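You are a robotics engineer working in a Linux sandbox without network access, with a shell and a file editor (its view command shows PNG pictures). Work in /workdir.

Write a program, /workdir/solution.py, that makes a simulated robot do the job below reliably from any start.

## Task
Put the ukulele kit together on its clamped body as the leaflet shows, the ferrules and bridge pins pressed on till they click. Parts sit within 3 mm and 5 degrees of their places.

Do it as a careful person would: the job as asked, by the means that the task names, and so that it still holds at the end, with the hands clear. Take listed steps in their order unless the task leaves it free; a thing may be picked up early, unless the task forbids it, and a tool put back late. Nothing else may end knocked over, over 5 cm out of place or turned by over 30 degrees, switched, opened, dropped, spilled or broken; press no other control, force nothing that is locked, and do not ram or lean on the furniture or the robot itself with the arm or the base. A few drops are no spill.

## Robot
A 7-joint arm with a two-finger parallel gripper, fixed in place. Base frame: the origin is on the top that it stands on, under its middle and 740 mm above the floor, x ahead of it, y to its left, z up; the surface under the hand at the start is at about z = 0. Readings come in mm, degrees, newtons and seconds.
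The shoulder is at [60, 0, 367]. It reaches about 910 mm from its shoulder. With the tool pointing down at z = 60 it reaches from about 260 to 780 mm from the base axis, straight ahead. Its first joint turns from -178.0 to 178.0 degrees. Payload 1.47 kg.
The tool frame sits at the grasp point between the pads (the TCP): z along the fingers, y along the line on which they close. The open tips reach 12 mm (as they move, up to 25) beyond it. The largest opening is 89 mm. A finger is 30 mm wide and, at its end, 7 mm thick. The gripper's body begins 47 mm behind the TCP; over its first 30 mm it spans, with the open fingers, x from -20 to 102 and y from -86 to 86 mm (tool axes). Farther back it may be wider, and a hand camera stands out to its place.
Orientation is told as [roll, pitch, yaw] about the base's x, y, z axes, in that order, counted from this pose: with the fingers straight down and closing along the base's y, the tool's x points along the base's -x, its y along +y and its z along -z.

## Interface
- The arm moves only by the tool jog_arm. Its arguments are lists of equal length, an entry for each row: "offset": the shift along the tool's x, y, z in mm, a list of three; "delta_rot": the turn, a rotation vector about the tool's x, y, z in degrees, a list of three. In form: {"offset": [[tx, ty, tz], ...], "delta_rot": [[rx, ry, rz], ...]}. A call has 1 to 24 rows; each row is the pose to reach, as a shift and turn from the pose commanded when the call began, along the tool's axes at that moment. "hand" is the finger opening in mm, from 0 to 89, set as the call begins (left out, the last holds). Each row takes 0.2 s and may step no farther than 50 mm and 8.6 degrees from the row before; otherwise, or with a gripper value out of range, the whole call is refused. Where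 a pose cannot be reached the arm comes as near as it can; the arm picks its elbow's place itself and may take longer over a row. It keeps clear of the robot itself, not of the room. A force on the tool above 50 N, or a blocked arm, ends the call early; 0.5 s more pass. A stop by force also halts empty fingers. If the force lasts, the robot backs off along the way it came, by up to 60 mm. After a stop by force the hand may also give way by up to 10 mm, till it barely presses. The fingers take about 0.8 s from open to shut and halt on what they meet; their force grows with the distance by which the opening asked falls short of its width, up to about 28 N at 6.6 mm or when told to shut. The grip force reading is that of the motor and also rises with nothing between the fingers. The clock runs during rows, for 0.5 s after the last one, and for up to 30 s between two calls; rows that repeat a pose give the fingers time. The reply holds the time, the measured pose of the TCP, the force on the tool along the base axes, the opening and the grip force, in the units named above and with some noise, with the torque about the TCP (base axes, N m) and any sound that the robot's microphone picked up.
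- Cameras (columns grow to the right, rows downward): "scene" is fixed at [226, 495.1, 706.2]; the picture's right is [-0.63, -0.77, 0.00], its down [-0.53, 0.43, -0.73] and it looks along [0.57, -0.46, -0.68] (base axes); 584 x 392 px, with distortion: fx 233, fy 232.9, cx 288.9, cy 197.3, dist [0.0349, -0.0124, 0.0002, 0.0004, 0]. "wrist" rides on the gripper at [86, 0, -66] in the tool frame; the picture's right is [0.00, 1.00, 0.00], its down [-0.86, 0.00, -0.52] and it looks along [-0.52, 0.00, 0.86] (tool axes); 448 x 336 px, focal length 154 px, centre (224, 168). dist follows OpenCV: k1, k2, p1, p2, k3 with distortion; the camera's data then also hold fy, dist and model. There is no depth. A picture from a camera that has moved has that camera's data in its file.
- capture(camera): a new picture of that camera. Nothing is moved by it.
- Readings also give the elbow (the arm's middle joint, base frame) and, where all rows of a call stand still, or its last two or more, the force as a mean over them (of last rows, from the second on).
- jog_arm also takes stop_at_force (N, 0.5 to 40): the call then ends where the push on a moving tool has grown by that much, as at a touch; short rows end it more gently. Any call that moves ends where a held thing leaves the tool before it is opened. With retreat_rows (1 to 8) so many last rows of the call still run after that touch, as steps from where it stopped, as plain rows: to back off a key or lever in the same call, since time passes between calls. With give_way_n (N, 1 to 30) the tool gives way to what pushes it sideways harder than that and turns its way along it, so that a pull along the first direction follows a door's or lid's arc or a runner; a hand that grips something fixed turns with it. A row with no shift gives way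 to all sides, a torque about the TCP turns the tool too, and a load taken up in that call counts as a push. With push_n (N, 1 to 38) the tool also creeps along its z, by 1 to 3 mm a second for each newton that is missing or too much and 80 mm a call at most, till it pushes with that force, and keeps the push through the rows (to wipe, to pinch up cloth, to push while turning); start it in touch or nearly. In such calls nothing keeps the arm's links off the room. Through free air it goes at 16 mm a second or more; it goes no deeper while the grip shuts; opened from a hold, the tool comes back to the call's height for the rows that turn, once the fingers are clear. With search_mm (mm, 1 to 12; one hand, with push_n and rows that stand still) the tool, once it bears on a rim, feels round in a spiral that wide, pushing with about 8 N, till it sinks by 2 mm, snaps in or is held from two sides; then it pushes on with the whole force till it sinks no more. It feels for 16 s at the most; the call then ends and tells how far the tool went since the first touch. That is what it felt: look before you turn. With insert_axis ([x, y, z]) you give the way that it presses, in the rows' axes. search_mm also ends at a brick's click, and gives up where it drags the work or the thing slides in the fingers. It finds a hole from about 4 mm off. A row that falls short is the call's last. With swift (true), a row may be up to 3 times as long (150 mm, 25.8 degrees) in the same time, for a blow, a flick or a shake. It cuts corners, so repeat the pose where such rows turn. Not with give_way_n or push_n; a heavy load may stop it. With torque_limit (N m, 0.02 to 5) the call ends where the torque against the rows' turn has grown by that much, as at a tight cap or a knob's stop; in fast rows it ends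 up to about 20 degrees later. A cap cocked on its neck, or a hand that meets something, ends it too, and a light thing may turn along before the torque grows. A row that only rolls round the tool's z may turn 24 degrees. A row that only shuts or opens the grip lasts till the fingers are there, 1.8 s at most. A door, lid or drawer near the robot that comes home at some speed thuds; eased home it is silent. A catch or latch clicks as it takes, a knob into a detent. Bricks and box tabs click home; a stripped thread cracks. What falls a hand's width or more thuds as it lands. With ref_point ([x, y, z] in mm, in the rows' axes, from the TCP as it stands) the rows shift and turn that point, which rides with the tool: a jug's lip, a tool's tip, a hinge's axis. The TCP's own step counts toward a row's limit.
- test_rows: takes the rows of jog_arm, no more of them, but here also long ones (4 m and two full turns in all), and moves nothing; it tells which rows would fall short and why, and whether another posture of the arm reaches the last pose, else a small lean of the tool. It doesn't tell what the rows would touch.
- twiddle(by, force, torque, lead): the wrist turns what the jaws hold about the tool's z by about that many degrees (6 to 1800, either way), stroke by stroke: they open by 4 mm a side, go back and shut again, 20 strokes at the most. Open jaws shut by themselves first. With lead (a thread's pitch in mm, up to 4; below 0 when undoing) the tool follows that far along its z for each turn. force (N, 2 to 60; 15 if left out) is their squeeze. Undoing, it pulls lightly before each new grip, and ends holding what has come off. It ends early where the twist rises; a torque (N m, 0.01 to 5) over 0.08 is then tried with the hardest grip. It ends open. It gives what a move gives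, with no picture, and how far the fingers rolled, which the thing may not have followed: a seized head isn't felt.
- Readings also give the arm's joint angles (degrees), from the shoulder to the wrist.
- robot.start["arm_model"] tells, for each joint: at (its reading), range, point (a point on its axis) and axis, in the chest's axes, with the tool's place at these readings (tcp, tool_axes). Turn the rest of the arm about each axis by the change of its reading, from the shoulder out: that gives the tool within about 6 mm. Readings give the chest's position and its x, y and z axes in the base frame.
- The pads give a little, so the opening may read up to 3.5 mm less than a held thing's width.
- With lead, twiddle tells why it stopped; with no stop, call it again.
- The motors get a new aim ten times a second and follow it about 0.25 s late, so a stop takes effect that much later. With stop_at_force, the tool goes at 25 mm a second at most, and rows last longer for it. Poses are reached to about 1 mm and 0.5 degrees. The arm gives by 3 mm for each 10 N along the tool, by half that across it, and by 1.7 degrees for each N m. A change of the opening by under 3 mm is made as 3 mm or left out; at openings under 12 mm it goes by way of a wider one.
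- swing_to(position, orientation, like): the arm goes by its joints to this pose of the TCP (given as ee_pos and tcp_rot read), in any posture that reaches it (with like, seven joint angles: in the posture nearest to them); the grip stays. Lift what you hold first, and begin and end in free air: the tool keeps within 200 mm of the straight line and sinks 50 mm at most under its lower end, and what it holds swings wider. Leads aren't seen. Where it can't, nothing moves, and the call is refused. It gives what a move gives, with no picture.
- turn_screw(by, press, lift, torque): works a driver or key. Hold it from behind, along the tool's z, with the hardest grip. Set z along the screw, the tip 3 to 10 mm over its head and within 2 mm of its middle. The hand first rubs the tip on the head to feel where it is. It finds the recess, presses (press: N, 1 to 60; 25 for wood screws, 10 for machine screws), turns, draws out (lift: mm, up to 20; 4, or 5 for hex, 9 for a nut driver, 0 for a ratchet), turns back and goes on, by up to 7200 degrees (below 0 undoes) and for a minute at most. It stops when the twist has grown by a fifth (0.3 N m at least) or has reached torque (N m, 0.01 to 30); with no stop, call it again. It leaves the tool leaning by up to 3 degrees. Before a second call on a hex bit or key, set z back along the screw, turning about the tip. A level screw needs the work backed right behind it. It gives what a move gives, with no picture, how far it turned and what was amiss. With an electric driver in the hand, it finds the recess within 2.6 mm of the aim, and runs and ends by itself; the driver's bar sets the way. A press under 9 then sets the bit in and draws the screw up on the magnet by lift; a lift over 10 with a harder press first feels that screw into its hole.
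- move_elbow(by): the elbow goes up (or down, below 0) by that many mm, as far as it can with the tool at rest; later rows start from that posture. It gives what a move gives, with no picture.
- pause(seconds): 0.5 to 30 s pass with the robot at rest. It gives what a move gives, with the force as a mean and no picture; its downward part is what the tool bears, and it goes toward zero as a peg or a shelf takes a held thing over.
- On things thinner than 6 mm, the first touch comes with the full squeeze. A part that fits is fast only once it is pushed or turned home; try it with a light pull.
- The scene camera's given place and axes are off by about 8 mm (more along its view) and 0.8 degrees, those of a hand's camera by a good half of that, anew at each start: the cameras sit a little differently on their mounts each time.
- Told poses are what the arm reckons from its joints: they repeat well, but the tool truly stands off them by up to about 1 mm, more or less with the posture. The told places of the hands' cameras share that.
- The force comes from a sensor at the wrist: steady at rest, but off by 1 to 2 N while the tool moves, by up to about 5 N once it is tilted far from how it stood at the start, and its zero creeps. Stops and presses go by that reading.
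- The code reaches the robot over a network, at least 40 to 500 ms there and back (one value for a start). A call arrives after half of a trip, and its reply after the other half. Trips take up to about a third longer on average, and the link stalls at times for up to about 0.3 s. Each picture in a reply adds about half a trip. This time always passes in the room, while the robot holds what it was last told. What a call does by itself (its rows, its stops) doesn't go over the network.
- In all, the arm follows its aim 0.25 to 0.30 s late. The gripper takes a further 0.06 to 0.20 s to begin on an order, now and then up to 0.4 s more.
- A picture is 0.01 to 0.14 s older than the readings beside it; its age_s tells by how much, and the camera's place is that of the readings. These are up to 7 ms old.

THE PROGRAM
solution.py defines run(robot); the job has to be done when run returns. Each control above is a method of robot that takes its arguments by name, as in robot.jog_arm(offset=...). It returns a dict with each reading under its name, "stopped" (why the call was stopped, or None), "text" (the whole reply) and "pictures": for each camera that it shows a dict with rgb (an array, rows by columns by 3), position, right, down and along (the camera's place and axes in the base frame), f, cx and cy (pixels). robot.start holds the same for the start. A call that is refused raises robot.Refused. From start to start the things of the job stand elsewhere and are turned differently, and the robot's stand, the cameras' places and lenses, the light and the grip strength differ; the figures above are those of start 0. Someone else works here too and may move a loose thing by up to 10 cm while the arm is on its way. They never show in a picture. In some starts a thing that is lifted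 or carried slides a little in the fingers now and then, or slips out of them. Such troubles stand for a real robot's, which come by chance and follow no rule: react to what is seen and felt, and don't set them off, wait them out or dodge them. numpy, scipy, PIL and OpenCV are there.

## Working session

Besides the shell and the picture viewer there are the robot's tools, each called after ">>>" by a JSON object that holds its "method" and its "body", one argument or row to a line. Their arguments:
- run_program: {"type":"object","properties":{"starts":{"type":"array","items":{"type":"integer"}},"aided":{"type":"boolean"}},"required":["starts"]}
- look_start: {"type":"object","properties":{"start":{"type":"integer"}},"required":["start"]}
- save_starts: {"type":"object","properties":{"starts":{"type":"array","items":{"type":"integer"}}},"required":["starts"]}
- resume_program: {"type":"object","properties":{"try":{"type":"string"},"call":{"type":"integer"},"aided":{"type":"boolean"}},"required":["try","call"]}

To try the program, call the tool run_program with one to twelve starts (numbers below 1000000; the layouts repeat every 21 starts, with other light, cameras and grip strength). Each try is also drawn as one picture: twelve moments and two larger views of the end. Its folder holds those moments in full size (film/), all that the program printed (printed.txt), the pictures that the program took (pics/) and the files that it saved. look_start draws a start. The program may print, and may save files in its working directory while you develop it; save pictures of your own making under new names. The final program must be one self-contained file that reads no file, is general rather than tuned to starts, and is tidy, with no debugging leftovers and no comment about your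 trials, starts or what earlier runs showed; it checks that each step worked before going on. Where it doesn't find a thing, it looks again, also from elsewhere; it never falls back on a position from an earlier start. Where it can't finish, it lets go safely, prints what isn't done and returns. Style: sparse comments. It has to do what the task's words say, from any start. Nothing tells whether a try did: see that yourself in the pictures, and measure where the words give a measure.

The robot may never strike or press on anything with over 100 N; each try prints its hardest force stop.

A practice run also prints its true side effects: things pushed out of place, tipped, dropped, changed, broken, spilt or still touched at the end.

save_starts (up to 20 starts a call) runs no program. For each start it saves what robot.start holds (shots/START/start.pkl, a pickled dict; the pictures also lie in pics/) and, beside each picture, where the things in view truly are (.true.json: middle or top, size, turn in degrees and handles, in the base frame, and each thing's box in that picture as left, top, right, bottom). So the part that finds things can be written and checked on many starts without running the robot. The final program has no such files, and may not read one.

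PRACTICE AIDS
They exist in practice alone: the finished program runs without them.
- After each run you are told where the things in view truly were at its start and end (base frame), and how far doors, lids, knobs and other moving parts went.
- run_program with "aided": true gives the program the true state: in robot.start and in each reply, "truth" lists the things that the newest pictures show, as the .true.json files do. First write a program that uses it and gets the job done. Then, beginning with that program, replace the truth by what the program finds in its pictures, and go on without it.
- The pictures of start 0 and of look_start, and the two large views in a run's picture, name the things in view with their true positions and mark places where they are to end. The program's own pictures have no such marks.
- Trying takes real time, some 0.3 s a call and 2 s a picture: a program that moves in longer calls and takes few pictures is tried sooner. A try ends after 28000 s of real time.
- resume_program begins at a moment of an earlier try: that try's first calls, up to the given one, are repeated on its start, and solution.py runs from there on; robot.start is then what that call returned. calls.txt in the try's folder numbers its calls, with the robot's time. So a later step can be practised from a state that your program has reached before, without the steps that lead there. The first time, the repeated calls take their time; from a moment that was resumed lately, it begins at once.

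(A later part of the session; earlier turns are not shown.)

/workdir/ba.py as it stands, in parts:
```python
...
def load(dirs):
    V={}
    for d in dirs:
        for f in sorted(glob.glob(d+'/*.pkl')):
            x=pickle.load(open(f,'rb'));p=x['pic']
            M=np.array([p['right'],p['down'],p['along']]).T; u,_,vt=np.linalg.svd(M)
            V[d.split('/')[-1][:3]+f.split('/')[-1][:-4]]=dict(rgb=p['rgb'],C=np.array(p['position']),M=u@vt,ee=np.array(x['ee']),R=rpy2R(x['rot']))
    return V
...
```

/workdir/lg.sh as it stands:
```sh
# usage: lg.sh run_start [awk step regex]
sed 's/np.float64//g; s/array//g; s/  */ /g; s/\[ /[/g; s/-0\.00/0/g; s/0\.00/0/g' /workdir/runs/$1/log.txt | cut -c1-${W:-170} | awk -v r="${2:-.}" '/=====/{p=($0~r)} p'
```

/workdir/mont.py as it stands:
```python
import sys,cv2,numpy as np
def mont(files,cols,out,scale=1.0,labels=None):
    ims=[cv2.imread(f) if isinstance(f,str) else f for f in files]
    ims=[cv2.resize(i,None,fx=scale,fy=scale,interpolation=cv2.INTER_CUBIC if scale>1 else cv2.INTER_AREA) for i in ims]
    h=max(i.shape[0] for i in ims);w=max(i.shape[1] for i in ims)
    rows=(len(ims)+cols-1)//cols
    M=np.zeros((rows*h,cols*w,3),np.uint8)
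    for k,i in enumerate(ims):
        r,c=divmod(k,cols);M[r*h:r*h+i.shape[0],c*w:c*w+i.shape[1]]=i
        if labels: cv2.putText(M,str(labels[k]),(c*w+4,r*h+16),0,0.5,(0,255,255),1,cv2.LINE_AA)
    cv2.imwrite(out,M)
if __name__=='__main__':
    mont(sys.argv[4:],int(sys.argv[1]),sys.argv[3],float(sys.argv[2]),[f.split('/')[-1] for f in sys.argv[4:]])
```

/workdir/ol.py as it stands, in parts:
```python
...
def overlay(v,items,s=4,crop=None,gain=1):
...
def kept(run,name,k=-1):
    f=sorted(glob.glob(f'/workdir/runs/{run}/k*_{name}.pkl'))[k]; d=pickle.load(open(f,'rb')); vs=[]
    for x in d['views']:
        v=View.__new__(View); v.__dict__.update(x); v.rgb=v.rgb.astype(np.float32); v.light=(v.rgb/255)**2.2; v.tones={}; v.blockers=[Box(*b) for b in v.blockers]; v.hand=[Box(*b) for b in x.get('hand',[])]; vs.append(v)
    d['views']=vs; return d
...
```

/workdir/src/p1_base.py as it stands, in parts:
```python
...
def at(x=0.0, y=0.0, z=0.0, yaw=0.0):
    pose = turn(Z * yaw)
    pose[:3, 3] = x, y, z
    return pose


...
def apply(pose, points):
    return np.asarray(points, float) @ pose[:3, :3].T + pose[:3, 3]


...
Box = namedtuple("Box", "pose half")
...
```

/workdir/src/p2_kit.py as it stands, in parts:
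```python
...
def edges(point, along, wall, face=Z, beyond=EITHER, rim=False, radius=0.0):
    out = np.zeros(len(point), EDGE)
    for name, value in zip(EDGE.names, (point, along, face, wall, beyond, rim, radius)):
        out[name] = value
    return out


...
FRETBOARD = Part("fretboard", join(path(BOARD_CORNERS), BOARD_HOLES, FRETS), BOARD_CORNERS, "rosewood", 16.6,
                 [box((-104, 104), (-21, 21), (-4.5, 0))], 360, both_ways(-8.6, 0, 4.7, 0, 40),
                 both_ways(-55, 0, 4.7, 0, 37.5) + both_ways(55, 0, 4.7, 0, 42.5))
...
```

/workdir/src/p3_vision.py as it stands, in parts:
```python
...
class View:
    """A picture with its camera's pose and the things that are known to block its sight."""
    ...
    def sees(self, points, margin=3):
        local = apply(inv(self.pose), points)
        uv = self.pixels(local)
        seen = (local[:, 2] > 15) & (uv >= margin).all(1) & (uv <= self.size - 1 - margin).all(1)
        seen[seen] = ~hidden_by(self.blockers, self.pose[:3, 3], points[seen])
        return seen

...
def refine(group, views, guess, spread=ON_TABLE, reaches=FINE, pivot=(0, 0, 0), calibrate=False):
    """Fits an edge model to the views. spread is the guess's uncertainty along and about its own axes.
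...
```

```bash
cd /workdir; W=190 sh lg.sh 027_start16 '= bridge pin' | grep -v '^ *(\|^ *\[' | head -120
```

```text
===== bridge pin 1 144.0
choose 0.02 (0, 0, 7, 90, 8.3, -8, 0, None) 210 [-89.00 313.00 41.00 143.00 0 0] [-59.00 341.00 103.00 149.00 0 0] 
source 1.0 0.84 196 [-0.24 -0.25 -0.02 0 0 0.13] [67.46 -380.54 12.81]
item 0.75 56 0.78 [-0.25 -0.21 0 0 0 0]
at [0.80 -0.38 0.22 0.10 -0.10 0.20] [0.30 0.30 0]
closed 8.4 27.7 [0.10 0.10 0.40]
 !! 170.6 [] stopped in row 6: the held thing left the tool; the commanded pose is 0.0 [148.6, -345.9, 121.8]
TROUBLE it slipped out of the fingers
 straighten 0 [-34.00 -6.00 -38.00 161.00 -40 20 86.00] [-96.00 -6.00 27.00 163.00 -24.00 16.00 74.00]
sightings [144.43 -353.92 0] [[158.0, -264.0, 4.0], [194.0, -222.0, 70.0], [320.0, -348.0, 35.0], [178.0, -204.0, 13.0], [152.0, -272.0, 4.0]]
make out [158.43 -267.92 4.00] 0.85 (False, False, ([160.54, -270.29, 8.15]), -45) []
choose 12.51 (-6, 0, 7.9, 180, 8.3, 11.75, 0, None) 0 [-71.00 269.00 27.00 27.00 0 -8.00] True 
source 0.79 0.25 77 [0.25 -0.65 0 0 0 -0.59] [160.26 -270.92 8.15]
at [-0.32 -0.26 -0.15 0.06 0 -0.25] [-0.20 0.20 -0.30]
floor -0.21 [-0.20 0.10 0.40]
closed 7.6 27.6 [0.30 0.30 0.80]
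 !! 268.6 ['heard: thud'] stopped in row 5: the held thing left the tool; the commanded pose is 0.0 [360.3, -347.0, 110.0]
TROUBLE it slipped out of the fingers
 straighten 0 [-108.00 31.00 43.00 123.00 11.00 44.00 63.00] [-80 24.00 14.00 122.00 31.00 48.00 50]
sightings [360.55 -346.03 0] [[329.0, -352.0, 35.0], [335.0, -230.0, 70.0], [347.0, -228.0, 70.0], [333.0, -346.0, 35.0], [365.0, -224.0, 70.0]]
make out [330.55 -352.03 34.89] 0.39 (True, False, ([328.55, -353.22, 49.40]), 1) []
make out [328.55 -344.03 34.89] 0.34 (False, False, ([327.85, -347.62, 39.04]), -104) []
 straighten 0 [-84.00 -6.00 41.00 164.00 46.00 17.00 -87.00] [-21.00 -6.00 -26.00 166.00 28.00 13.00 -74.00]
make out [328.55 -208.03 34.89] 0.45 (False, True, ([327.41, -206.35, 49.39]), -6) []
sightings [360.55 -346.03 0] [[387.0, -220.0, 70.0], [365.0, -222.0, 70.0], [253.0, -164.0, 4.0], [413.0, -186.0, 4.0], [187.0, -300.0, 70.0]]
 straighten 0 [-67.00 24.00 38.00 139.00 -57.00 36.00 -40] [-8.00 20 -19.00 142.00 -24.00 22.00 -63.00]
 straighten 0 [-16.00 22.00 -59.00 133.00 31.00 69.00 2.00] [-71.00 11.00 -4.00 134.00 15.00 62.00 16.00]
make out [170.55 -278.03 13.19] 0 None []
sightings [160.26 -270.92 0] [[180.0, -201.0, 13.0], [214.0, -185.0, 4.0], [210.0, -191.0, 13.0], [172.0, -187.0, 4.0], [336.0, -345.0, 35.0]]
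make out [182.26 -198.92 13.19] 0.35 (False, False, ([178.04, -195.05, 17.33]), 129) []
make out [174.26 -186.92 4.00] 0.23 (False, False, ([180.88, -184.38, 8.15]), -7) []
make out [204.26 -186.92 4.00] 0.3 (False, False, ([207.64, -186.93, 8.14]), -11) []
 straighten 0 [-81.00 9.00 38.00 167.00 -80 18.00 155.00] [14.00 10 -53.00 170 -61.00 5.00 142.00]
 straighten 0 [33.00 6.00 -58.00 172.00 48.00 7.00 47.00] [-36.00 1.00 -4.00 175.00 0 4.00 80]
 straighten 336.35 [100 66.00 -148.00 145.00 19.00 90 57.00] [102.00 65.00 -149.00 145.00 18.00 89.00 59.00]
 straighten 316.77 [77.00 51.00 -154.00 139.00 18.00 104.00 -6.00] [92.00 47.00 -163.00 139.00 14.00 101.00 3.00]
 straighten 336.35 [68.00 48.00 -161.00 140 21.00 96.00 -140] [75.00 46.00 -166.00 140 18.00 94.00 -136.00]
 straighten 336.36 [69.00 48.00 -162.00 140 21.00 95.00 -140] [77.00 46.00 -168.00 141.00 18.00 93.00 -135.00]
make out [182.26 -198.92 13.19] 0.56 (False, True, ([182.26, -199.48, 27.69]), 3) []
make out [172.26 -186.92 4.00] 0 None []
make out [188.26 -186.92 4.00] 0.19 (False, False, ([180.13, -185.45, 8.14]), -170) []
 straighten 180.98 [61.00 33.00 -154.00 130 22.00 89.00 -140] [-82.00 -29.00 -3.00 131.00 9.00 84.00 -126.00]
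sightings [160.26 -270.92 0] [[326.0, -353.0, 35.0], [330.0, -347.0, 35.0], [238.0, -247.0, 79.0], [180.0, -203.0, 13.0], [240.0, -315.0, 79.0]]
 straighten 0 [-73.00 -20 40 174.00 5.00 17.00 62.00] [-58.00 -17.00 19.00 174.00 -18.00 17.00 77.00]
make out [242.26 -246.92 78.89] 0.3 (True, False, ([241.80, -245.12, 93.38]), 0) []
 straighten 0 [-36.00 3.00 -37.00 151.00 28.00 30 -118.00] [-76.00 2.00 3.00 151.00 25.00 29.00 -115.00]
make out [242.26 -314.92 78.89] 0.34 (True, False, ([241.10, -314.61, 93.39]), 7) []
choose 4.68 (0, 0, 16, 0, 8.3, 8, 0, (0, 40)) 165 [-60 229.00 37.00 48.00 0 0] True 
 straighten 40 [-77.00 -14.00 33.00 165.00 16.00 27.00 133.00] [-48.00 -12.00 0 165.00 0 26.00 144.00]
source 0.53 0.15 59 [1.25 0.41 0 0 0 6.30] [180.95 -199.63 27.68]
at [-0.47 -0.42 -0.21 0 0.20 -0.12] [0 -0.20 0.10]
closed 0.0 22.8 [0 -0.50 0.20]
TROUBLE the fingers did not get hold of the bridge pin 1
```

View /workdir/runs/027_start16/film.png

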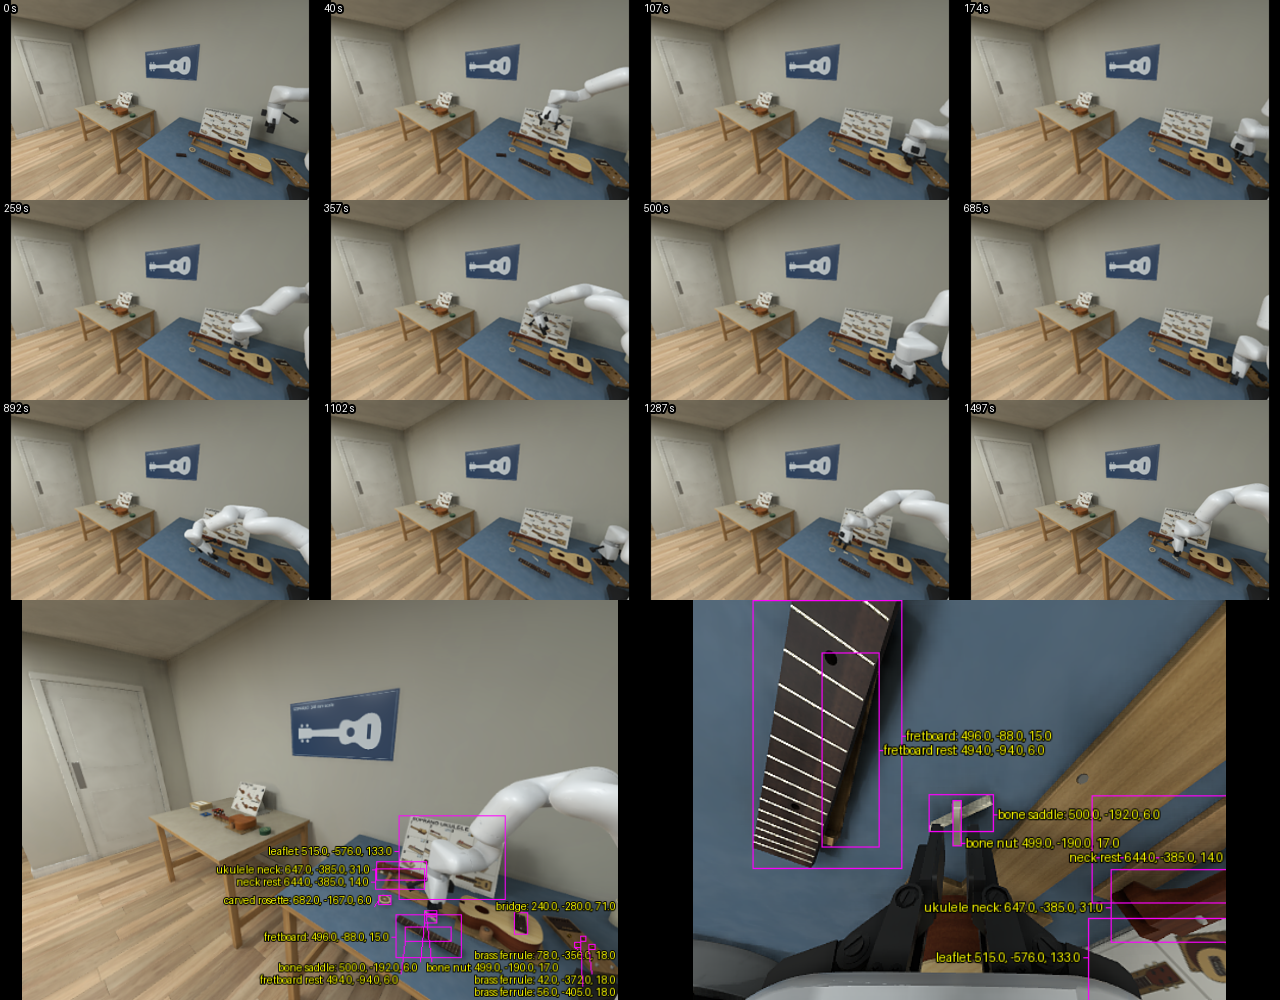

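```bash
cd /workdir; cat src/p3_vision.py
```

```text
# ---------------------------------------------------------------- seeing

def camera_pose(picture):
    pose = at(*picture["position"])
    u, _, vt = np.linalg.svd(np.array([picture["right"], picture["down"], picture["along"]]).T)
    pose[:3, :3] = u @ vt
    return pose


class View:
    """A picture with its camera's pose and the things that are known to block its sight."""

    def __init__(self, picture, correction=np.eye(4)):
        self.rgb = picture["rgb"].astype(np.float32)
        self.light = (self.rgb / 255) ** 2.2
        self.focal = picture["f"]
        self.centre = np.array([picture["cx"], picture["cy"]]) - 0.5
        self.distortion = picture.get("dist", (0, 0))
        self.size = np.array(self.rgb.shape[1::-1])
        self.told = camera_pose(picture)
        self.pose = self.told @ correction
        self.tool, self.hand, self.blockers, self.tones = None, [], [], {}

    def pixels(self, local):
        flat = local[..., :2] / np.maximum(local[..., 2:], 1)
        r2 = np.minimum((flat ** 2).sum(-1, keepdims=True), 4)
        return flat * (1 + self.distortion[0] * r2 + self.distortion[1] * r2 ** 2) * self.focal + self.centre

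    def sees(self, points, margin=3):
        local = apply(inv(self.pose), points)
        uv = self.pixels(local)
        seen = (local[:, 2] > 15) & (uv >= margin).all(1) & (uv <= self.size - 1 - margin).all(1)
        seen[seen] = ~hidden_by(self.blockers, self.pose[:3, 3], points[seen])
        return seen

    def sample(self, image, points):
        uv = self.pixels(apply(inv(self.pose), points)).astype(np.float32)
        grid = uv.reshape(-1, uv.shape[-2], 2)
        out = cv2.remap(image, grid[..., 0], grid[..., 1], cv2.INTER_LINEAR, borderMode=cv2.BORDER_REPLICATE)
        return out.reshape(*uv.shape[:-1], -1)

    def tone(self, name):
        """How much each pixel looks like that material, by its colour relative to the table top."""
        if name not in self.tones:
            log = np.log(cv2.GaussianBlur(self.rgb, (0, 0), 0.6) + 4)
            hues = np.dstack([log[..., 0] - log[..., 2], log[..., 0] - log[..., 1], log.mean(2)])
            lit = hues[hues[..., 2] > min(3.6, np.median(hues[..., 2]) - 0.01)]
            table = lit[lit[:, 0] < np.percentile(lit[:, 0], 3) + 0.15]
            self.tones[name] = tone_map(hues - np.median(table, axis=0).astype(np.float32), name)
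        return self.tones[name]

    def trace(self, group, pose):
        """The visible samples: their points, what lies beyond, their pixels and outward normals in the picture."""
        camera = inv(pose) @ self.pose
        point, along = group["point"], group["along"]
        sight = unit(camera[:3, 3] - point)
        face, wall = (sight * group["face"]).sum(1) > 0, (sight * group["wall"]).sum(1) > 0
        flank = unit(np.cross(along, sight)) * group["radius"][:, None]
        is_round = group["radius"] != 0
        outward = np.where(is_round[:, None], flank, np.where(face[:, None], group["wall"], group["face"]))
        point = point + flank
        use = (is_round | np.where(group["rim"], face, face != wall)) & self.sees(apply(pose, point), 5)
        point, along, outward, beyond = point[use], along[use], outward[use], group["beyond"][use]
        uv, ahead, beside = (self.pixels(apply(inv(camera), point + 0.1 * way)) for way in (0, along, outward))
        normal = unit(ahead - uv)[:, ::-1] * (-1, 1)
        return point, beyond, uv, normal * np.sign(((beside - uv) * normal).sum(1))[:, None]

    def contrast(self, group, pose, tone):
        """How much more of the tone there is just inside the model's outline than just outside."""
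        _, beyond, uv, normal = self.trace(group, pose)
        uv, normal = uv[beyond == EITHER], normal[beyond == EITHER]
        if len(uv) < 10:
            return np.nan
        inside, outside = (map_coordinates(self.tone(tone), (uv + way * normal).T[::-1], order=1) for way in (-2, 2))
        return np.mean(inside - outside)

    def match(self, group, pose, reach):
        """Finds the picture's edge beside each visible sample; errors are in pixels, outwards."""
        point, beyond, uv, normal = self.trace(group, pose)
        if not len(point):
            return None
        camera, tangent = inv(pose) @ self.pose, normal[:, ::-1] * (-1, 1)
        local = apply(inv(camera), point)
        steps = np.arange(-reach - 2, reach + 2.01, 0.25)
        profile = 0
        for aside in (-0.7, 0, 0.7):
            grid = ((uv + aside * tangent)[:, None] + normal[:, None] * steps[:, None]).astype(np.float32)
            profile = profile + cv2.remap(self.light, grid[..., 0], grid[..., 1], cv2.INTER_CUBIC,
                                          borderMode=cv2.BORDER_REPLICATE) / 3
        fall = -4 * gaussian_filter1d(255 * np.maximum(profile, 0) ** (1 / 2.2), 2.4, axis=1, order=1)
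        strength = np.linalg.norm(fall, axis=2)
        peak = np.zeros(strength.shape, bool)
        peak[:, 1:-1] = (strength[:, 1:-1] >= strength[:, 2:]) & (strength[:, 1:-1] > strength[:, :-2])
        merit = strength * peak * (fall.sum(2) * beyond[:, None] >= 0) * (np.abs(steps) <= reach + 0.25)
        rows = np.arange(len(uv))
        best = (merit * np.exp(-0.85 * (steps / reach) ** 2)).argmax(1)

        # Blur mixes light, not grey levels, so the edge is placed in linear light.
        slope = np.linalg.norm(gaussian_filter1d(profile, 2.4, axis=1, order=1), axis=2)
        near = np.abs(np.arange(len(steps)) - best[:, None]) <= 3
        top = np.clip((slope * near).argmax(1), 1, len(steps) - 2)
        a, b, c = (slope[rows, top + k] for k in (-1, 0, 1))
        error = steps[top] + 0.25 * np.clip(0.5 * (a - c) / np.minimum(a - 2 * b + c, -1e-9), -1, 1)

        pull = np.c_[normal, -(normal * local[:, :2]).sum(1) / local[:, 2]] * self.focal / local[:, 2:]
        contrast = merit[rows, best]
        return Match(error, contrast ** 2 / (contrast ** 2 + 30), np.sign(fall[rows, best].sum(1)),
                     point, pull @ camera[:3, :3].T, -np.c_[pull, np.radians(np.cross(local, pull))])

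    def support(self, group, pose, tolerance=0.8):
        """The number of visible samples, and how many of them lie on an edge."""
        found = self.match(group, pose, 2)
        if found is None:
            return 0, 0
        return len(found.error), int(((np.abs(found.error) < tolerance) & (found.weight > 0.35)).sum())


Match = namedtuple("Match", "error weight sign point pull camera_pull")
Fit = namedtuple("Fit", "pose share close count doubt correction")

LEVEL, ON_TABLE, ASKEW = (3, 3, 0.05, 0.05, 0.05, 10), (8, 8, 1.0, 0.1, 0.1, 5), (8, 8, 8, 5, 5, 5)
FINE, WIDE = (3, 2, 1.5, 1.5), (8, 6, 4, 3, 2, 1.5, 1.5)


def refine(group, views, guess, spread=ON_TABLE, reaches=FINE, pivot=(0, 0, 0), calibrate=False):
    """Fits an edge model to the views. spread is the guess's uncertainty along and about its own axes.

    The arm's reckoning drifts as it moves, so the result holds where the last view was taken.
    With calibrate, the camera's offset on its mount is fitted too.
    """
    apart = [50 if calibrate else gap(view.told, views[-1].told)[0] for view in views]
    slack = np.outer(np.clip(apart, 0.1, 200), (0.005,) * 3 + (0.001,) * 3)
    mount = (5,) * 3 + (0.5,) * 3 if calibrate else (1e-3,) * 6
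    prior = np.r_[spread, 0.15, mount, slack.ravel()] ** -2.0
    state, normal = np.zeros(len(prior)), np.diag(prior)
    pivot = np.array(pivot, float)
    poses = [view.pose for view in views]

    def posed():
        for k, view in enumerate(views):
            view.pose = poses[k] @ twist(state[7:13] + state[13 + 6 * k:19 + 6 * k])
        return guess @ at(*pivot) @ twist(state) @ at(*-pivot)

    for reach in reaches:
        pose, rows, errors, weights = posed(), [], [], []
        for k, view in enumerate(views):
            found = view.match(group, pose, reach)
            if found is not None:
                row = np.zeros((len(found.error), len(prior)))
                row[:, :7] = np.c_[found.pull, np.radians(np.cross(found.point - pivot, found.pull)), found.sign]
                row[:, 7:13] = row[:, 13 + 6 * k:19 + 6 * k] = found.camera_pull
                rows.append(row)
                errors.append(found.error - found.sign * state[6])
                weights.append(found.weight / 0.4 ** 2)
        if not rows:
            break
        rows, errors, weights = np.concatenate(rows), np.concatenate(errors), np.concatenate(weights)
        step = np.zeros(len(prior))
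        for scale in reach / np.array([1, 2, 3, 4, 5]):
            weighted = rows.T * (weights / (1 + ((errors - rows @ step) / scale) ** 2))
            normal = weighted @ rows + np.diag(prior)
            step = np.linalg.solve(normal, weighted @ errors - prior * state)
        state += step
    pose = posed()
    count, good = np.sum([view.support(group, pose) for view in views], axis=0)
    close = support(group, views, pose, 0.4)
    for view, original in zip(views, poses):
        view.pose = original
    return Fit(pose, good / max(count, 1), close, count, np.sqrt(np.diag(np.linalg.inv(normal)))[:6], twist(state[7:13]))


def support(group, views, pose, tolerance=0.8):
    count, good = np.sum([view.support(group, pose, tolerance) for view in views], axis=0)
    return good / max(count, 1)


def measure(part, views, guess, reaches=FINE, pivot=(0, 0, 0)):
    """Fits a part that most likely lies level, but may lie askew."""
    small = part.name in FALLEN
    fit = refine(part.edges, views, level_about(guess, pivot), LEVEL if small else ON_TABLE, reaches, pivot)
    if fit.share < 0.85 and not small:
        other = refine(part.edges, views, guess, ASKEW, reaches[:2] + reaches, pivot)
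        if other.share > fit.share + 0.06:
            return other
    return fit._replace(pose=level_about(fit.pose, pivot))


def tone_map(colours, tone):
    warm, red, bright = np.moveaxis(colours, -1, 0)
    thing, mahogany = ramp(warm, 0.1, 0.35), ramp(red, 0.5, 0.68)
    if tone == "mahogany":
        return mahogany
    if tone == "rosewood":
        return ramp(warm, 0.2, 0.42) * ramp(warm, 0.95, 0.75) * (0.5 + 0.5 * ramp(bright, 0.1, -0.3))
    if tone == "spruce":
        return 0.5 * ramp(warm - red, 0.1, 0.45) * (1 - mahogany) + 0.5 * ramp(bright, -0.6, 0.4)
    if tone == "maple":
        return thing * (1 - mahogany) * (0.5 + 0.5 * ramp(bright, -0.6, -0.1))
    if tone == "beech":
        return 0.5 * thing + 0.5 * ramp(warm, 0.6, 0.9) * (1 - mahogany)
    if tone == "brass":
        return ramp(warm - red, 0.6, 0.9)
    return ramp(warm, 0.08, 0.2) * ramp(warm, 0.7, 0.55) * ramp(bright, -0.3, 0.1)


def top_view(views, tone, frame, half, cell):
    """The tone on the frame's plane, from whichever view sees each cell best; NaN where none does."""
    u, v = (np.arange(-h, h + 1e-6, cell) for h in half)
    ground = apply(frame, np.stack(np.meshgrid(u, v, [0.0]), -1)[:, :, 0])
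    out, best = np.full(ground.shape[:2], np.nan, np.float32), np.full(ground.shape[:2], np.inf)
    for view in views:
        distance = np.linalg.norm(ground - view.pose[:3, 3], axis=2)
        better = view.sees(ground.reshape(-1, 3), 1).reshape(best.shape) & (distance < best)
        out[better] = view.sample(view.tone(tone), ground)[..., 0][better]
        best[better] = distance[better]
    return out


def candidates(part, views, frame, half, cell=2.0, count=4, margin=10.0):
    """Level poses on the frame's plane where the part's footprint stands out, best first."""
    tone = top_view(views, part.tone, frame, half, cell)
    known = ~np.isnan(tone)
    tone = np.where(known, tone, 0.3).astype(np.float32)
    outline = np.array(part.outline, float)
    middle = (outline.min(0) + outline.max(0)) / 2
    radii = np.linalg.norm(outline - middle, axis=1)
    size = int((radii.max() + margin) / cell) + 2
    is_round = len(outline) > 8 and np.ptp(radii) < 1
    score, angle = np.full(tone.shape, -1.0, np.float32), np.zeros(tone.shape)
    for yaw in np.arange(0, 360, 360 if is_round else np.clip(np.degrees(2.5 * cell / radii.max()), 3, 15)):
        inside = np.zeros((2 * size + 1,) * 2, np.uint8)
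        corners = (outline - middle) @ at(yaw=yaw)[:2, :2].T / cell + size
        cv2.fillPoly(inside, [np.round(corners * 16).astype(np.int32)], 1, shift=4)
        around = (cv2.distanceTransform(1 - inside, cv2.DIST_L2, 3) * cell <= margin) & (inside == 0)
        core = (cv2.distanceTransform(inside, cv2.DIST_L2, 3) * cell <= 2.5 * margin) & (inside == 1)
        response = cv2.filter2D(tone, -1, (core / core.sum() - around / around.sum()).astype(np.float32),
                                borderType=cv2.BORDER_REPLICATE)
        angle[response > score] = yaw
        score = np.maximum(score, response)
    found = []
    for _ in range(count):
        row, column = np.unravel_index(score.argmax(), score.shape)
        pose = frame @ at(column * cell - half[0], row * cell - half[1], 0, angle[row, column]) @ at(*-middle)
        found.append((float(score[row, column]), pose))
        cv2.circle(score, (int(column), int(row)), int(min(radii.max(), 40) / cell) + 1, -1.0, -1)
    return found


def specks(tone, views, frame, half, cell=2.0):
    """How much a small thing of that tone stands out on the frame's plane, in all views that see the place."""
    scores = []
    for view in views:
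        picture = top_view([view], tone, frame, half, cell)
        seen = (~np.isnan(picture)).astype(np.float32)
        core, around = (cv2.GaussianBlur(np.nan_to_num(picture), (0, 0), size / cell)
                        / (cv2.GaussianBlur(seen, (0, 0), size / cell) + 1e-6) for size in (2, 10))
        scores.append(np.where(seen > 0, core - around, np.inf))
    score = np.min(scores, axis=0) * np.where(np.isfinite(scores).sum(0) > 1, 1, 0.6)
    return np.where(np.isfinite(score), score, 0)


def carving_angle(view, pose):
    """How far the rosette's twelve petals are turned from the pose's x axis."""
    radii, angles = np.arange(8, 19.5, 0.5), np.radians(np.arange(0, 360, 2.0))
    points = radii[:, None, None] * np.c_[np.cos(angles), np.sin(angles), 0 * angles]
    grey = view.sample(view.rgb.mean(2), apply(pose, points))[..., 0]
    wave = np.cos(2 * np.pi * (radii - 10.7) / 7.5) @ grey @ np.exp(12j * angles)
    return np.degrees(np.angle(wave)) / 12
```

```bash
cd /workdir; W=200 sh lg.sh 027_start16 '= (saddle|nut)' | grep -v '^ *(\|^ *\[' | head -120; head -12 runs/027_start16/log.txt | cut -c1-150
```

```text
===== saddle 683.2
choose 2.98 (0, 0, 6.3, 0, 53.8, -7, 0, None) 0 [-85.00 461.00 42.00 199.00 0 8.00] [-55.00 343.00 99.00 55.00 0 8.00] 
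source 1.0 0.77 502 [0.16 0.23 0.51 0 0 -0.07] [67.74 -380.60 13.32]
item 0.94 102 0.88 [0.12 -0.05 -0.01 0 0 0.09]
at [-0.26 0.11 -0.73 -0.16 -0.20 -0.28] [0.20 0 0.10]
closed 54.0 27.9 [0.20 0.20 0.30]
 straighten 0 [-69.00 45.00 44.00 122.00 6.00 14.00 -82.00] [-57.00 39.00 34.00 121.00 32.00 18.00 -101.00]
DEV drop tumble [578.20 -170.10 95.60]
sightings [591.29 -159.11 0] [[571.0, -175.0, 4.0], [579.0, -127.0, 4.0], [701.0, -183.0, 13.0], [709.0, -183.0, 4.0], [711.0, -171.0, 4.0]]
make out [573.29 -173.11 4.00] 0.81 (False, False, ([574.12, -149.55, 3.01]), -3) []
choose 1.19 (0, 0, (2.6), 270, (12.0), 0, 1.0, None) 0 [-16.00 535.00 26.00 103.00 0 0] True 
source 1.0 0.92 176 [0.17 0.18 0.02 0 0 0.13] [574.30 -149.38 3.03]
at [-0.68 0.03 -0.17 0.30 0.10 -0.17] [0 0.20 0]
floor 0.01 [-0.10 0.30 0.20]
closed 0.0 22.1 [0 -0.20 3.70]
TROUBLE the fingers did not get hold of the saddle
make out [578.30 -161.38 4.00] 0.9 (False, False, ([581.09, -150.82, 3.01]), 176) []
choose 1.13 ((0.0), 0, (2.6), 180, (53.8), 11, 1.1, None) 0 [-16.00 553.00 22.00 192.00 0 0] True 
source 0.79 0.98 180 [0.46 -0.58 0.02 0 0 0.13] [580.66 -150.21 3.03]
at [0.41 0.79 -0.74 0.10 0.10 -0.35] [0.80 0.20 1.40]
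floor 1.08 [0.40 -0.30 1.70]
closed 54.0 27.5 [0 -0.40 3.80]
put down [-22.00 485.00 23.00 232.00 0 0] [498.25 -189.46 4.38]
make out [502.25 -197.46 4.00] 0.62 (False, False, ([499.82, -188.91, 3.02]), -150) []
make out [486.25 -169.46 4.00] 0.62 (False, False, ([499.82, -188.91, 3.02]), -150) []
sightings [498.25 -189.46 0] [[510.0, -211.0, 4.0], [484.0, -169.0, 4.0], [544.0, -79.0, 21.0], [322.0, -207.0, 35.0], [562.0, -79.0, 21.0]]
make out [510.25 -209.46 4.00] 0.75 (False, False, ([498.87, -189.21, 3.02]), 30) []
choose 3.74 (-3, 0, 2.9, 0, 53.8, 15, -8, (52,)) 180 [-22.00 485.00 25.00 52.00 0 52.00] True 
 straighten 20 [26.00 76.00 -53.00 76.00 17.00 86.00 127.00] [0 61.00 -12.00 76.00 -20 87.00 149.00]
source 1.0 0.96 180 [-0.19 -0.16 0.01 0 0 -0.13] [498.96 -188.98 3.03]
at [-0.90 0.27 -0.01 -0.02 0 0.02] [0 -0.20 0.10]
floor 0.18 [-0.10 0.10 0.60]
closed 54.0 28.1 [0.70 0.90 2.70]
 straighten 20 [-43.00 -1.00 -44.00 162.00 70 40 30] [-43.00 -1.00 -44.00 162.00 70 40 30]
stand 10.3 [-68.00 294.00 85.00 67.00 0 -38.00] 0.38 [-0.10 -0.20 0.50]
choose 0.02 (0, 0, 6.3, 0, 53.8, -7, 0, None) 0 [-63.00 307.00 94.00 62.00 0 0] [-55.00 341.00 97.00 55.00 0 0] 
source 0.5 0.3 176 [-0.11 -0.15 0 0 0 0.03] [194.32 -272.60 77.89]
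at [0.13 0.63 0.62 0.10 0.30 -0.24] [-0.30 -0.30 0]
closed 54.0 27.6 [0 -0.20 0.50]
DEV drop tumble [578.10 -168.50 94.50]
sightings [570.94 -181.00 0] [[571.0, -129.0, 4.0], [707.0, -185.0, 4.0], [619.0, -137.0, 4.0], [581.0, -83.0, 21.0], [579.0, -107.0, 21.0]]
make out [572.94 -127.00 4.00] 0.8 (False, False, ([596.11, -131.92, 3.01]), -107) []
choose 1.94 (-3, 0, 2.9, 0, 53.8, 15, -8, (52,)) 180 [-15.00 552.00 25.00 268.00 0 52.00] True 
 straighten 20 [-83.00 85.00 65.00 95.00 -27.00 54.00 -96.00] [-59.00 59.00 33.00 95.00 26.00 54.00 -128.00]
source 0.99 0.98 180 [0.10 0.25 0.01 0 0 0.02] [595.90 -131.75 3.02]
at [-0.61 -0.01 0.04 -0.08 0 -0.01] [0.20 -0.10 -0.20]
floor 0.17 [0 -0.20 0.70]
closed 54.0 27.7 [1.30 -1.30 2.20]
stand 9.8 [-31.00 418.00 84.00 256.00 0 -38.00] -0.0 [-0.10 -0.10 0.60]
choose 0.39 (0, 0, 6.3, 180, 53.8, 7, 0, None) 0 [-36.00 412.00 94.00 80 0 0] [-55.00 341.00 97.00 235.00 0 0] 
 unwind [-30.1, -14.8, -1.0, 123.6, -0.4, 71.4, 0.5] [402.00 -207.80 379.60]
source 0.96 0.64 112 [-1.36 0.01 0 0 0 -0.11] [399.08 -235.64 77.89]
at [0.45 0.08 -0.39 0.10 -0.10 -0.11] [-0.10 -0.10 0]
closed 54.0 27.9 [0.10 -0.40 0.30]
put down [-24.00 478.00 27.00 84.00 0 0] [499.60 -190.47 11.61]
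===== nut 1082.6
choose 0.43 (0, 0, 5.2, 90, 5.9, 0, 0, None) 0 [-86.00 435.00 43.00 290 0 0] [-28.00 605.00 96.00 118.00 0 0] 
source 1.0 0.83 407 [-0.17 0.05 -0.22 0 0 0] [67.71 -380.42 13.10]
item 1.0 71 1.0 [-0.01 0.16 -0.01 0 0 -0.10]
at [0.65 -0.17 -0.44 0.10 -0.20 -0.17] [-0.20 0 0.20]
closed 5.9 27.5 [-0.20 -0.40 0.40]
DEV drop tumble [578.50 -169.60 94.70]
 straighten 0 [-65.00 28.00 39.00 126.00 -19.00 25.00 -33.00] [-35.00 22.00 11.00 127.00 12.00 24.00 -56.00]
sightings [581.33 -179.24 0] [[601.0, -177.0, 4.0], [569.0, -177.0, 4.0], [521.0, -201.0, 4.0], [481.0, -177.0, 4.0], [473.0, -181.0, 4.0]]
make out [599.33 -183.24 4.00] 0.84 (False, False, ([585.16, -180.31, 5.95]), 87) []
choose 1.6 (-2.6, 0, 5.7, 0, 34.9, 15, -8, (52,)) 0 [-20 559.00 27.00 287.00 0 52.00] True 
 unwind [-14.7, -15.0, -1.0, 123.8, -0.3, 71.2, 0.3] [444.80 -108.80 379.80]
source 1.0 0.96 128 [0.41 0.07 0 0 0 -0.08] [585.11 -179.90 5.96]
at [-0.17 0.06 -0.18 0.13 0 -0.02] [0.20 -0.30 0]
floor 0.2 [-0.30 -0.20 0.50]
closed 34.7 27.4 [-0.40 -0.20 2.80]
 straighten 20 [60 47.00 -68.00 143.00 14.00 29.00 -86.00] [26.00 21.00 -41.00 140 -43.00 37.00 -44.00]
stand 5.67 [-31.00 398.00 84.00 280 1.00 -38.00] 0.4 [-0.20 -0.30 0.70]
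choose 0.26 (0, 0, 5.2, 270, 5.9, 0, 0, None) 0 [-34.00 403.00 96.00 193.00 0 0] [-28.00 605.00 96.00 298.00 0 0] 
 straighten 0 [6.00 1.00 -43.00 158.00 1.00 22.00 -17.00] [6.00 1.00 -43.00 158.00 1.00 22.00 -17.00]
source 0.96 0.83 116 [-0.58 0.33 0 0 0 -0.24] [393.19 -226.18 76.09]
at [0.06 0.11 0.66 -0.10 0 0.01] [-0.50 -0.50 0.50]
closed 5.9 26.8 [-0.30 -0.40 0.40]
 straighten 0 [31.00 46.00 -43.00 116.00 -2.00 26.00 0] [16.00 39.00 -28.00 115.00 -26.00 29.00 17.00]
DEV drop tumble [578.60 -169.80 95.00]
sightings [578.53 -179.44 0] [[595.0, -207.0, 4.0], [563.0, -213.0, 4.0], [521.0, -201.0, 4.0], [481.0, -177.0, 4.0], [705.0, -187.0, 4.0]]
make out [592.53 -209.44 4.00] 0.79 (False, False, ([579.21, -210.61, 5.95]), 90) []
choose 2.27 (-2.6, 0, 5.7, 0, 34.9, 15, -8, (52,)) 180 [-21.00 556.00 27.00 111.00 0 52.00] True 
 straighten 20 [47.00 69.00 -56.00 113.00 0 26.00 102.00] [35.00 57.00 -44.00 111.00 -33.00 31.00 125.00]
 straighten 20 [34.00 58.00 -44.00 110 -32.00 30 124.00] [34.00 58.00 -44.00 110 -32.00 30 124.00]
source 1.0 0.97 128 [-0.47 0.01 0 0 0 -0.01] [579.22 -210.14 5.96]
at [0.38 0.58 -0.13 -0.05 0.10 0.04] [-0.40 -0.20 0.10]
floor 0.12 [-0.50 -0.40 0.70]
closed 34.7 27.6 [-1.20 0.80 3.40]
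stand 5.55 [-71.00 381.00 85.00 110 0 -38.00] 0.87 [-0.30 -0.20 0.50]
choose 0.2 (0, 0, 5.2, 90, 5.9, 0, 0, None) 0 [-67.00 373.00 96.00 197.00 0 0] [-28.00 605.00 96.00 118.00 0 0] 
source 0.98 0.73 128 [-0.84 -0.07 0 0 0 -0.09] [205.18 -343.44 76.10]
at [-0.33 0.48 -0.23 0 0.10 0.01] [0 -0.10 0.10]
closed 5.9 27.5 [-0.10 -0.10 0.20]
DEV drop tumble [578.40 -170 96.30]
sightings [578.65 -180.23 0] [[597.0, -222.0, 4.0], [565.0, -222.0, 4.0], [521.0, -202.0, 4.0], [473.0, -180.0, 4.0], [705.0, -186.0, 4.0]]
make out [596.65 -224.23 4.00] 0.82 (False, False, ([581.58, -224.56, 5.96]), 85) []
choose 1.74 (-2.6, 0, 5.7, 0, 34.9, 15, -8, (52,)) 0 [-25.00 572.00 27.00 289.00 0 52.00] True 
 unwind [-18.3, -15.1, -1.7, 123.9, -0.4, 71.0, 0.6] [435.60 -138.10 380.10]
source 1.0 0.98 128 [0.42 0 0 0 0 0.27] [581.62 -224.13 5.96]
at [-0.22 0.31 0.41 -0.10 -0.30 0] [-0.10 -0.40 -0.10]
floor 0.08 [-0.10 0.10 0.50]
closed 34.7 28.2 [0.20 -0.20 0.70]
 straighten 20 [58.00 45.00 -67.00 143.00 10 28.00 -83.00] [26.00 20 -41.00 140 -42.00 37.00 -45.00]
stand 5.69 [-31.00 398.00 85.00 279.00 0 -38.00] 0.53 [-0.30 -0.10 0.40]
choose 0.26 (0, 0, 5.2, 270, 5.9, 0, 0, None) 0 [-34.00 402.00 96.00 193.00 0 0] [-28.00 605.00 96.00 298.00 0 0] 
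 straighten 0 [6.00 0 -43.00 158.00 1.00 21.00 -16.00] [6.00 0 -43.00 158.00 1.00 21.00 -16.00]
source 0.92 0.8 114 [-0.30 -0.46 0 0 0 -0.44] [393.60 -225.72 76.09]
at [0.01 0.30 -0.14 -0.10 0 0] [-0.20 -0.40 0.40]
closed 5.9 27.5 [-0.40 -0.30 0.50]
put down [-23.00 478.00 42.00 233.00 0 0] [499.06 -190.15 21.89]
calibrated 1.0 [ 3.18 -0.08  3.15  0.05 -0.34 -0.35] [ 348.43 -280.17   65.89] 179.99
  straighten 0 [ -61.00  -24.00  -36.00  144.00   -3.00   61.00 -112.00] [ -90.00  -19.00   -9.00  144.00    9.00   61.00 -123.00]
spot neck (np.float64(1.72), array([ 508.77, -395.61,   45.83]), -176, 0)
spot fretboard (np.float64(1.56), array([495.72, -93.90,  18.10]), -176, 0)
spot bridge (np.float64(1.68), array([734.19, -53.09,   8.80]), -57, 0)
spot rosette (np.float64(1.8), array([ 682.39, -166.55,   11.44]), 174, 0)
spot parts holder (np.float64(1.7), array([  67.79, -380.66,   12.83]), -66, 0)
===== bridge 44.1
spot bridge (np.float64(1.85), array([734.05, -53.09,   9.23]), -57, 0)
choose 0.18 (0, 0, 7.5, 90, 29.5, 0, 0, None) 0 [ -5.00 676.00  27.00 217.00  -0.00  -0.00] [-57.00 334.00  93.00 147.00  -0.00  -0.00] 
source 0.98 0.96 354 [-0.43  0.08  0.04  0.00  0.00 -0.07] [733.88 -52.69   9.27]
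at [-0.21 -0.00  0.39 -0.20  0.10 -0.02] [0.40 0.20 0.40]
```

```bash
cd /workdir; for s in 3 5 10 18; do echo "#### $s"; W=170 sh lg.sh 027_start$s '= (saddle|nut|bridge pin)' | grep  '=====\|^stand\|TROUBLE\|!!\|^fold\|in hand\|^closed' | head -50; done
```

```text
#### 3
===== bridge pin 1 149.3
closed 8.6 28.4 [-0.10 -0.20 0.50]
TROUBLE it slipped out of the fingers
closed 8.2 28.0 [-0.30 -0.20 0.60]
fold 45 [-28.00 258.00 92.00 119.00 0 45.00] [6.4, 7.7, -6.8, 165.1, -84.1, 44.2, 170.3] [0 -0.30 0.80] [0.02 -1.00 0]
in hand 1.0 24 [0.23 -0.04 0 0 -2.10 0.01]
in hand 0.75 24 [-0.07 0.07 0 0.01 0.06 -0.01]
in hand 0.83 24 [-0.17 0.12 0 0 -0.15 0]
 !! 325.9 ['heard: snap'] 8.2 [300.6, -56.1, 104.0]
===== saddle 331.4
closed 53.8 27.9 [-0.10 -0.40 0.70]
closed 53.8 27.1 [0.80 -0.60 3.20]
stand 9.79 [-37.00 198.00 84.00 100 0 -38.00] -0.3 [-0.10 -0.40 1.00]
 !! short ((58.51928057251867), (0.2713964497819243)) [-82.6, -45.7, 40.4, 173.9, 50.5, 66.8, 32.2] [0.10 -0.10 0.50]
closed 53.8 27.4 [0.10 -0.30 1.00]
closed 53.8 27.6 [-1.20 -0.20 4.10]
stand 9.41 [22.00 306.00 84.00 203.00 0 -38.00] 0.46 [0.50 -0.20 1.10]
closed 53.8 27.5 [0 -0.10 0.90]
===== nut 613.4
closed 5.9 27.3 [0.20 -0.10 0.60]
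closed 34.7 27.4 [0.30 0.30 4.30]
stand 5.79 [-38.00 199.00 84.00 102.00 0 -38.00] -0.18 [-0.10 -0.10 1.20]
closed 5.9 27.5 [0 0 1.40]
closed 34.7 27.7 [1.30 0.40 4.30]
stand 6.12 [-38.00 199.00 84.00 102.00 0 -38.00] -0.18 [0 0 1.50]
closed 5.9 27.0 [0 0 0.90]
closed 34.7 27.9 [-0.30 0.60 2.00]
stand 5.3 [23.00 309.00 85.00 202.00 0 -38.00] 1.01 [0.40 0.10 1.30]
closed 5.9 27.1 [0 0.30 1.00]
#### 5
===== bridge pin 1 153.3
closed 8.4 28.4 [0.20 -0.10 -0.30]
TROUBLE it slipped out of the fingers
closed 8.1 27.7 [0.20 0 -0.40]
fold 45 [-32.00 416.00 95.00 257.00 0 45.00] [-69.7, 27.1, 19.7, 134.0, 58.9, 43.2, -148.6] [0.30 1.80 8.10] [0.71 0.70 0]
in hand 0.29 24 [1.08 -0.13 0 0.02 4.67 -0.02]
closed 8.1 28.2 [0.20 -0.30 -0.40]
fold 45 [-32.00 416.00 93.00 257.00 0 45.00] [-93.9, 34.6, 43.1, 135.8, 42.9, 33.1, -138.8] [1.00 0.70 4.10] [0.71 0.70 0]
in hand 0.88 24 [-0.86 -0.01 0 -0.02 0.27 0.03]
in hand 0.79 24 [-0.17 0.21 0 -0.04 0.23 0.04]
in hand 0.79 24 [-0.40 -0.05 0 0 0.23 0]
 !! 422.4 ['heard: snap'] 8.1 [245.2, -300.8, 101.9]
===== saddle 427.6
closed 53.9 27.8 [0.30 -0.30 -0.20]
closed 53.9 28.0 [0.40 0.90 7.80]
stand 9.82 [-31.00 399.00 84.00 280 0 -38.00] -0.48 [-0.20 -1.10 -3.00]
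closed 53.9 27.8 [0.50 0 0]
closed 53.9 27.9 [-0.30 1.30 2.60]
stand 9.82 [-31.00 418.00 84.00 256.00 0 -38.00] 0.33 [-0.60 -1.30 -2.50]
closed 53.9 28.0 [0.30 -0.20 -0.20]
===== nut 927.5
closed 6.1 26.9 [0.60 -0.20 -0.10]
 !! 951.2 [] stopped in row 6: the held thing left the tool; the commanded pose is 0.0 [41.7, -387.0, 115.6]
closed 34.8 27.5 [1.50 -0.20 1.30]
stand 4.94 [-31.00 419.00 85.00 255.00 0 -38.00] 1.55 [-0.20 -1.00 -2.60]
closed 6.1 27.2 [0.70 0 -0.10]
 !! 1084.0 ['heard: thud'] 11.9 [-41.2, -369.3, 95.2]
closed 34.8 27.6 [0 -0.10 5.40]
stand 5.78 [-71.00 333.00 85.00 80 0 -38.00] 0.33 [1.20 0.40 1.90]
closed 6.1 27.6 [0.70 0 -0.10]
closed 34.8 27.7 [1.10 -0.10 1.80]
stand 5.99 [-31.00 398.00 85.00 280 0 -38.00] 1.0 [-0.10 -1.10 -3.30]
closed 6.1 27.2 [0.40 0 0]
#### 10
===== bridge pin 1 144.3
closed 8.4 27.8 [-0.20 -0.70 0.30]
 !! short ((4.819096455657841), (0.6948004196728659)) [-23.6, 27.4, 46.3, 141.1, 43.4, 18.7, -122.6] [-0.10 -0.40 0.10]
TROUBLE it slipped out of the fingers
closed 8.1 28.0 [0.20 -0.60 0.20]
fold 45 [-2.00 248.00 93.00 271.00 0 44.00] [-0.5, 53.9, -42.4, 137.3, -109.5, -73.9, -17.7] [0.10 -0.50 0.60] [0.01 1.00 0]
in hand 0.88 24 [0.78 -0.09 0 -0.02 -0.87 0.03]
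in hand 0.79 24 [-0.23 0.06 0 -0.03 0.04 0.03]
in hand 0.83 24 [-0.45 0.13 0 -0.01 0.04 0.01]
 !! 326.1 ['heard: snap'] 8.1 [245.1, -180.7, 103.7]
===== saddle 330.9
closed 54.0 27.9 [0.30 -0.60 0.50]
closed 54.0 27.7 [-0.50 -1.60 3.60]
stand 9.27 [0 248.00 84.00 269.00 0 -38.00] 1.01 [0.20 -0.50 0.80]
closed 54.0 27.7 [-0.10 -0.50 0.70]
closed 54.0 27.2 [0.70 -2.30 3.40]
stand 9.8 [0 248.00 84.00 269.00 0 -38.00] 0.44 [0.30 -1.20 0.60]
closed 54.0 27.5 [-0.10 -1.00 0.80]
===== nut 880.9
closed 5.9 27.0 [0.20 -1.00 0.60]
closed 34.7 27.6 [0.20 -0.70 1.80]
stand 6.16 [-66.00 202.00 85.00 95.00 0 -38.00] 0.27 [0.40 -1.00 1.40]
 !! short ((28.86703346323665), (0.038678197750669295)) [-80.6, -34.2, 32.3, 177.9, 28.8, 39.7, -16.3] [0.30 -0.80 0.90]
closed 5.9 27.5 [0.40 -0.70 1.10]
closed 34.7 28.2 [0.30 -0.30 4.00]
stand 6.11 [-65.00 202.00 85.00 95.00 0 -38.00] 0.35 [0.80 -1.20 1.30]
 !! short ((37.263568028432545), (0.22561261885359404)) [-81.4, -37.4, 32.6, 177.5, 29.4, 43.3, -17.2] [1.00 -1.10 0.50]
closed 5.9 27.1 [0.90 -1.10 0.80]
closed 34.7 28.5 [0.30 -1.80 4.10]
 !! 1262.8 ['heard: thud'] stopped in row 13: the held thing left the tool; the commanded pose is 0.0 [386.5, 133.8, 113.4]
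TROUBLE it slipped out of the fingers
closed 34.7 28.1 [1.00 -1.90 2.30]
stand 5.92 [1.00 248.00 85.00 269.00 0 -38.00] 0.68 [1.20 -1.50 0.90]
closed 5.9 27.5 [1.10 -1.50 0.90]
#### 18
===== bridge pin 1 163.3
closed 8.4 27.6 [-0.10 -0.20 -0.30]
TROUBLE it slipped out of the fingers
closed 8.0 28.1 [-0.20 -0.30 -0.30]
fold 45 [-2.00 247.00 92.00 271.00 0 45.00] [-37.9, 13.6, 8.1, 155.2, 50.5, 49.8, -165.5] [-0.30 -0.80 0.20] [0.01 1.00 0]
in hand 0.92 24 [-1.23 0.03 0 0 0.58 -0.01]
in hand 0.88 24 [-0.08 0.02 0 0.02 0.07 -0.03]
in hand 0.83 24 [0.05 0.02 0 0 0.07 0]
 !! 333.2 ['heard: snap'] 8.0 [245.5, -180.1, 101.5]
===== saddle 338.4
closed 54.0 27.6 [0.10 0 -0.10]
 !! short ((3.7743576495735507), (0.604801061726379)) [-26.2, 44.8, 50.8, 128.9, -3.0, 16.8, -83.3] [0.10 -0.30 0.20]
closed 54.0 27.3 [1.00 0.70 1.80]
 !! short ((3.220333975639637), (0.42636898200126216)) [-46.5, -4.2, -43.4, 163.2, 36.5, 49.7, 23.3] [0.20 -1.40 0]
stand 9.3 [-64.00 216.00 84.00 100 0 -38.00] 0.58 [0.50 -1.30 0.10]
closed 54.0 27.8 [0.20 -0.20 0.50]
closed 54.0 27.5 [0.10 -0.90 2.10]
stand 8.32 [-61.00 269.00 84.00 110 0 -38.00] 0.68 [0.20 -1.30 0.30]
closed 54.0 28.0 [-0.10 -0.50 0]
===== nut 685.3
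closed 6.1 27.4 [0 -0.60 0]
closed 6.1 26.9 [0.30 -0.40 0]
closed 34.9 28.3 [1.20 -1.20 0.60]
stand 5.26 [-61.00 270 84.00 111.00 0 -38.00] 0.39 [0.40 -1.40 0.30]
closed 6.1 26.6 [0 -0.30 0.10]
 !! 903.3 ['heard: thud'] 12.0 [471.8, 288.5, 94.7]
closed 34.9 27.8 [0.20 -0.90 1.80]
stand 6.09 [-66.00 202.00 85.00 95.00 0 -38.00] 0.8 [0.40 -1.60 0.30]
closed 6.1 27.2 [0 -0.40 0.30]
```

```bash
cd /workdir; cat > t2.py <<'E'
from ol import *
import re
run='027_start16'
p0=at(495.7,-93.9,16.6,-176)
for f in sorted(glob.glob(f'runs/{run}/k*.pkl')):
    name=f.split('/')[-1]
    d=pickle.load(open(f,'rb'))
    vs=[]
    for x in d['views']:
        v=View.__new__(View); v.__dict__.update(x); v.rgb=v.rgb.astype(np.float32); v.light=(v.rgb/255)**2.2; v.tones={}; v.blockers=[Box(*b) for b in x['hand']]; vs.append(v)
    v=vs[-1]
    if v.sees(apply(p0,FRETBOARD.edges['point'])).mean()>0.3:
        a=refine(FRETBOARD.edges,[v],p0); b=refine(FRETBOARD.edges,[v],at(496,-88,16.6,176))
        print(name, round(a.share,2), round(b.share,2))
E
python3 t2.py
```

```text
k002_bridge_hand.pkl 0.73 0.76
k003_bridge_hand.pkl 0.75 0.76
k004_bridge_sock.pkl 0.75 0.76
k005_bridge_done.pkl 0.72 0.73
k007_widebridgepin1.pkl 0.44 0.42
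k010_widebridgepin1.pkl 0.4 0.4
k013_smallbridgepin.pkl 0.68 0.66
k014_widebridgepin1.pkl 0.78 0.53
k016_widebridgepin1.pkl 0.41 0.45
k017_smallbridgepin.pkl 0.47 0.34
k018_smallbridgepin.pkl 0.47 0.34
k019_smallbridgepin.pkl 0.47 0.34
k023_widebridgepin1.pkl 0.65 0.61
k025_smallbridgepin.pkl 0.56 0.57
k028_widesaddle.pkl 0.84 0.56
k029_smallsaddle.pkl 0.95 0.95
k030_saddle_src.pkl 0.95 0.95
k031_smallsaddle.pkl 0.83 0.32
k032_saddle_src.pkl 0.72 0.44
k033_smallsaddle.pkl 0.94 0.94
k034_smallsaddle.pkl 0.94 0.94
k035_widesaddle.pkl 0.67 0.83
k036_smallsaddle.pkl 0.54 0.83
k037_saddle_src.pkl 0.58 0.99
k038_fold1saddle.pkl 0.36 0.4
k040_widesaddle.pkl 0.82 0.95
k041_smallsaddle.pkl 0.47 0.89
k042_saddle_src.pkl 0.73 0.97
k044_saddle_src.pkl 0.71 0.78
k046_widenut.pkl 0.46 0.78
k047_smallnut.pkl 0.98 0.98
k048_nut_src.pkl 0.58 0.95
k050_nut_src.pkl 0.7 0.94
k051_widenut.pkl 0.44 0.75
k052_smallnut.pkl 0.96 0.96
k054_fold1nut.pkl 0.47 0.46
k056_widenut.pkl 0.45 0.75
k057_smallnut.pkl 0.94 0.94
k058_nut_src.pkl 0.67 0.94
k060_nut_src.pkl 0.67 0.94
```

```bash
cd /workdir; cat > t2.py <<'E'
from ol import *
run='027_start16'
ims=[]
for k in (1,2):
    d=kept(run,'widebridgepin1',k)
    for v in d['views']: ims.append(overlay(v,[],2,gain=1.3))
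im=np.vstack([np.hstack(ims[:2]),np.hstack(ims[2:4])])
cv2.imwrite('v/a.png',im)
E
python3 t2.py; ls runs/027_start16/film
```

```text
00_0s.png
01_40s.png
02_107s.png
03_174s.png
04_259s.png
05_357s.png
06_500s.png
07_685s.png
08_892s.png
09_1102s.png
10_1287s.png
11_1497s.png
```

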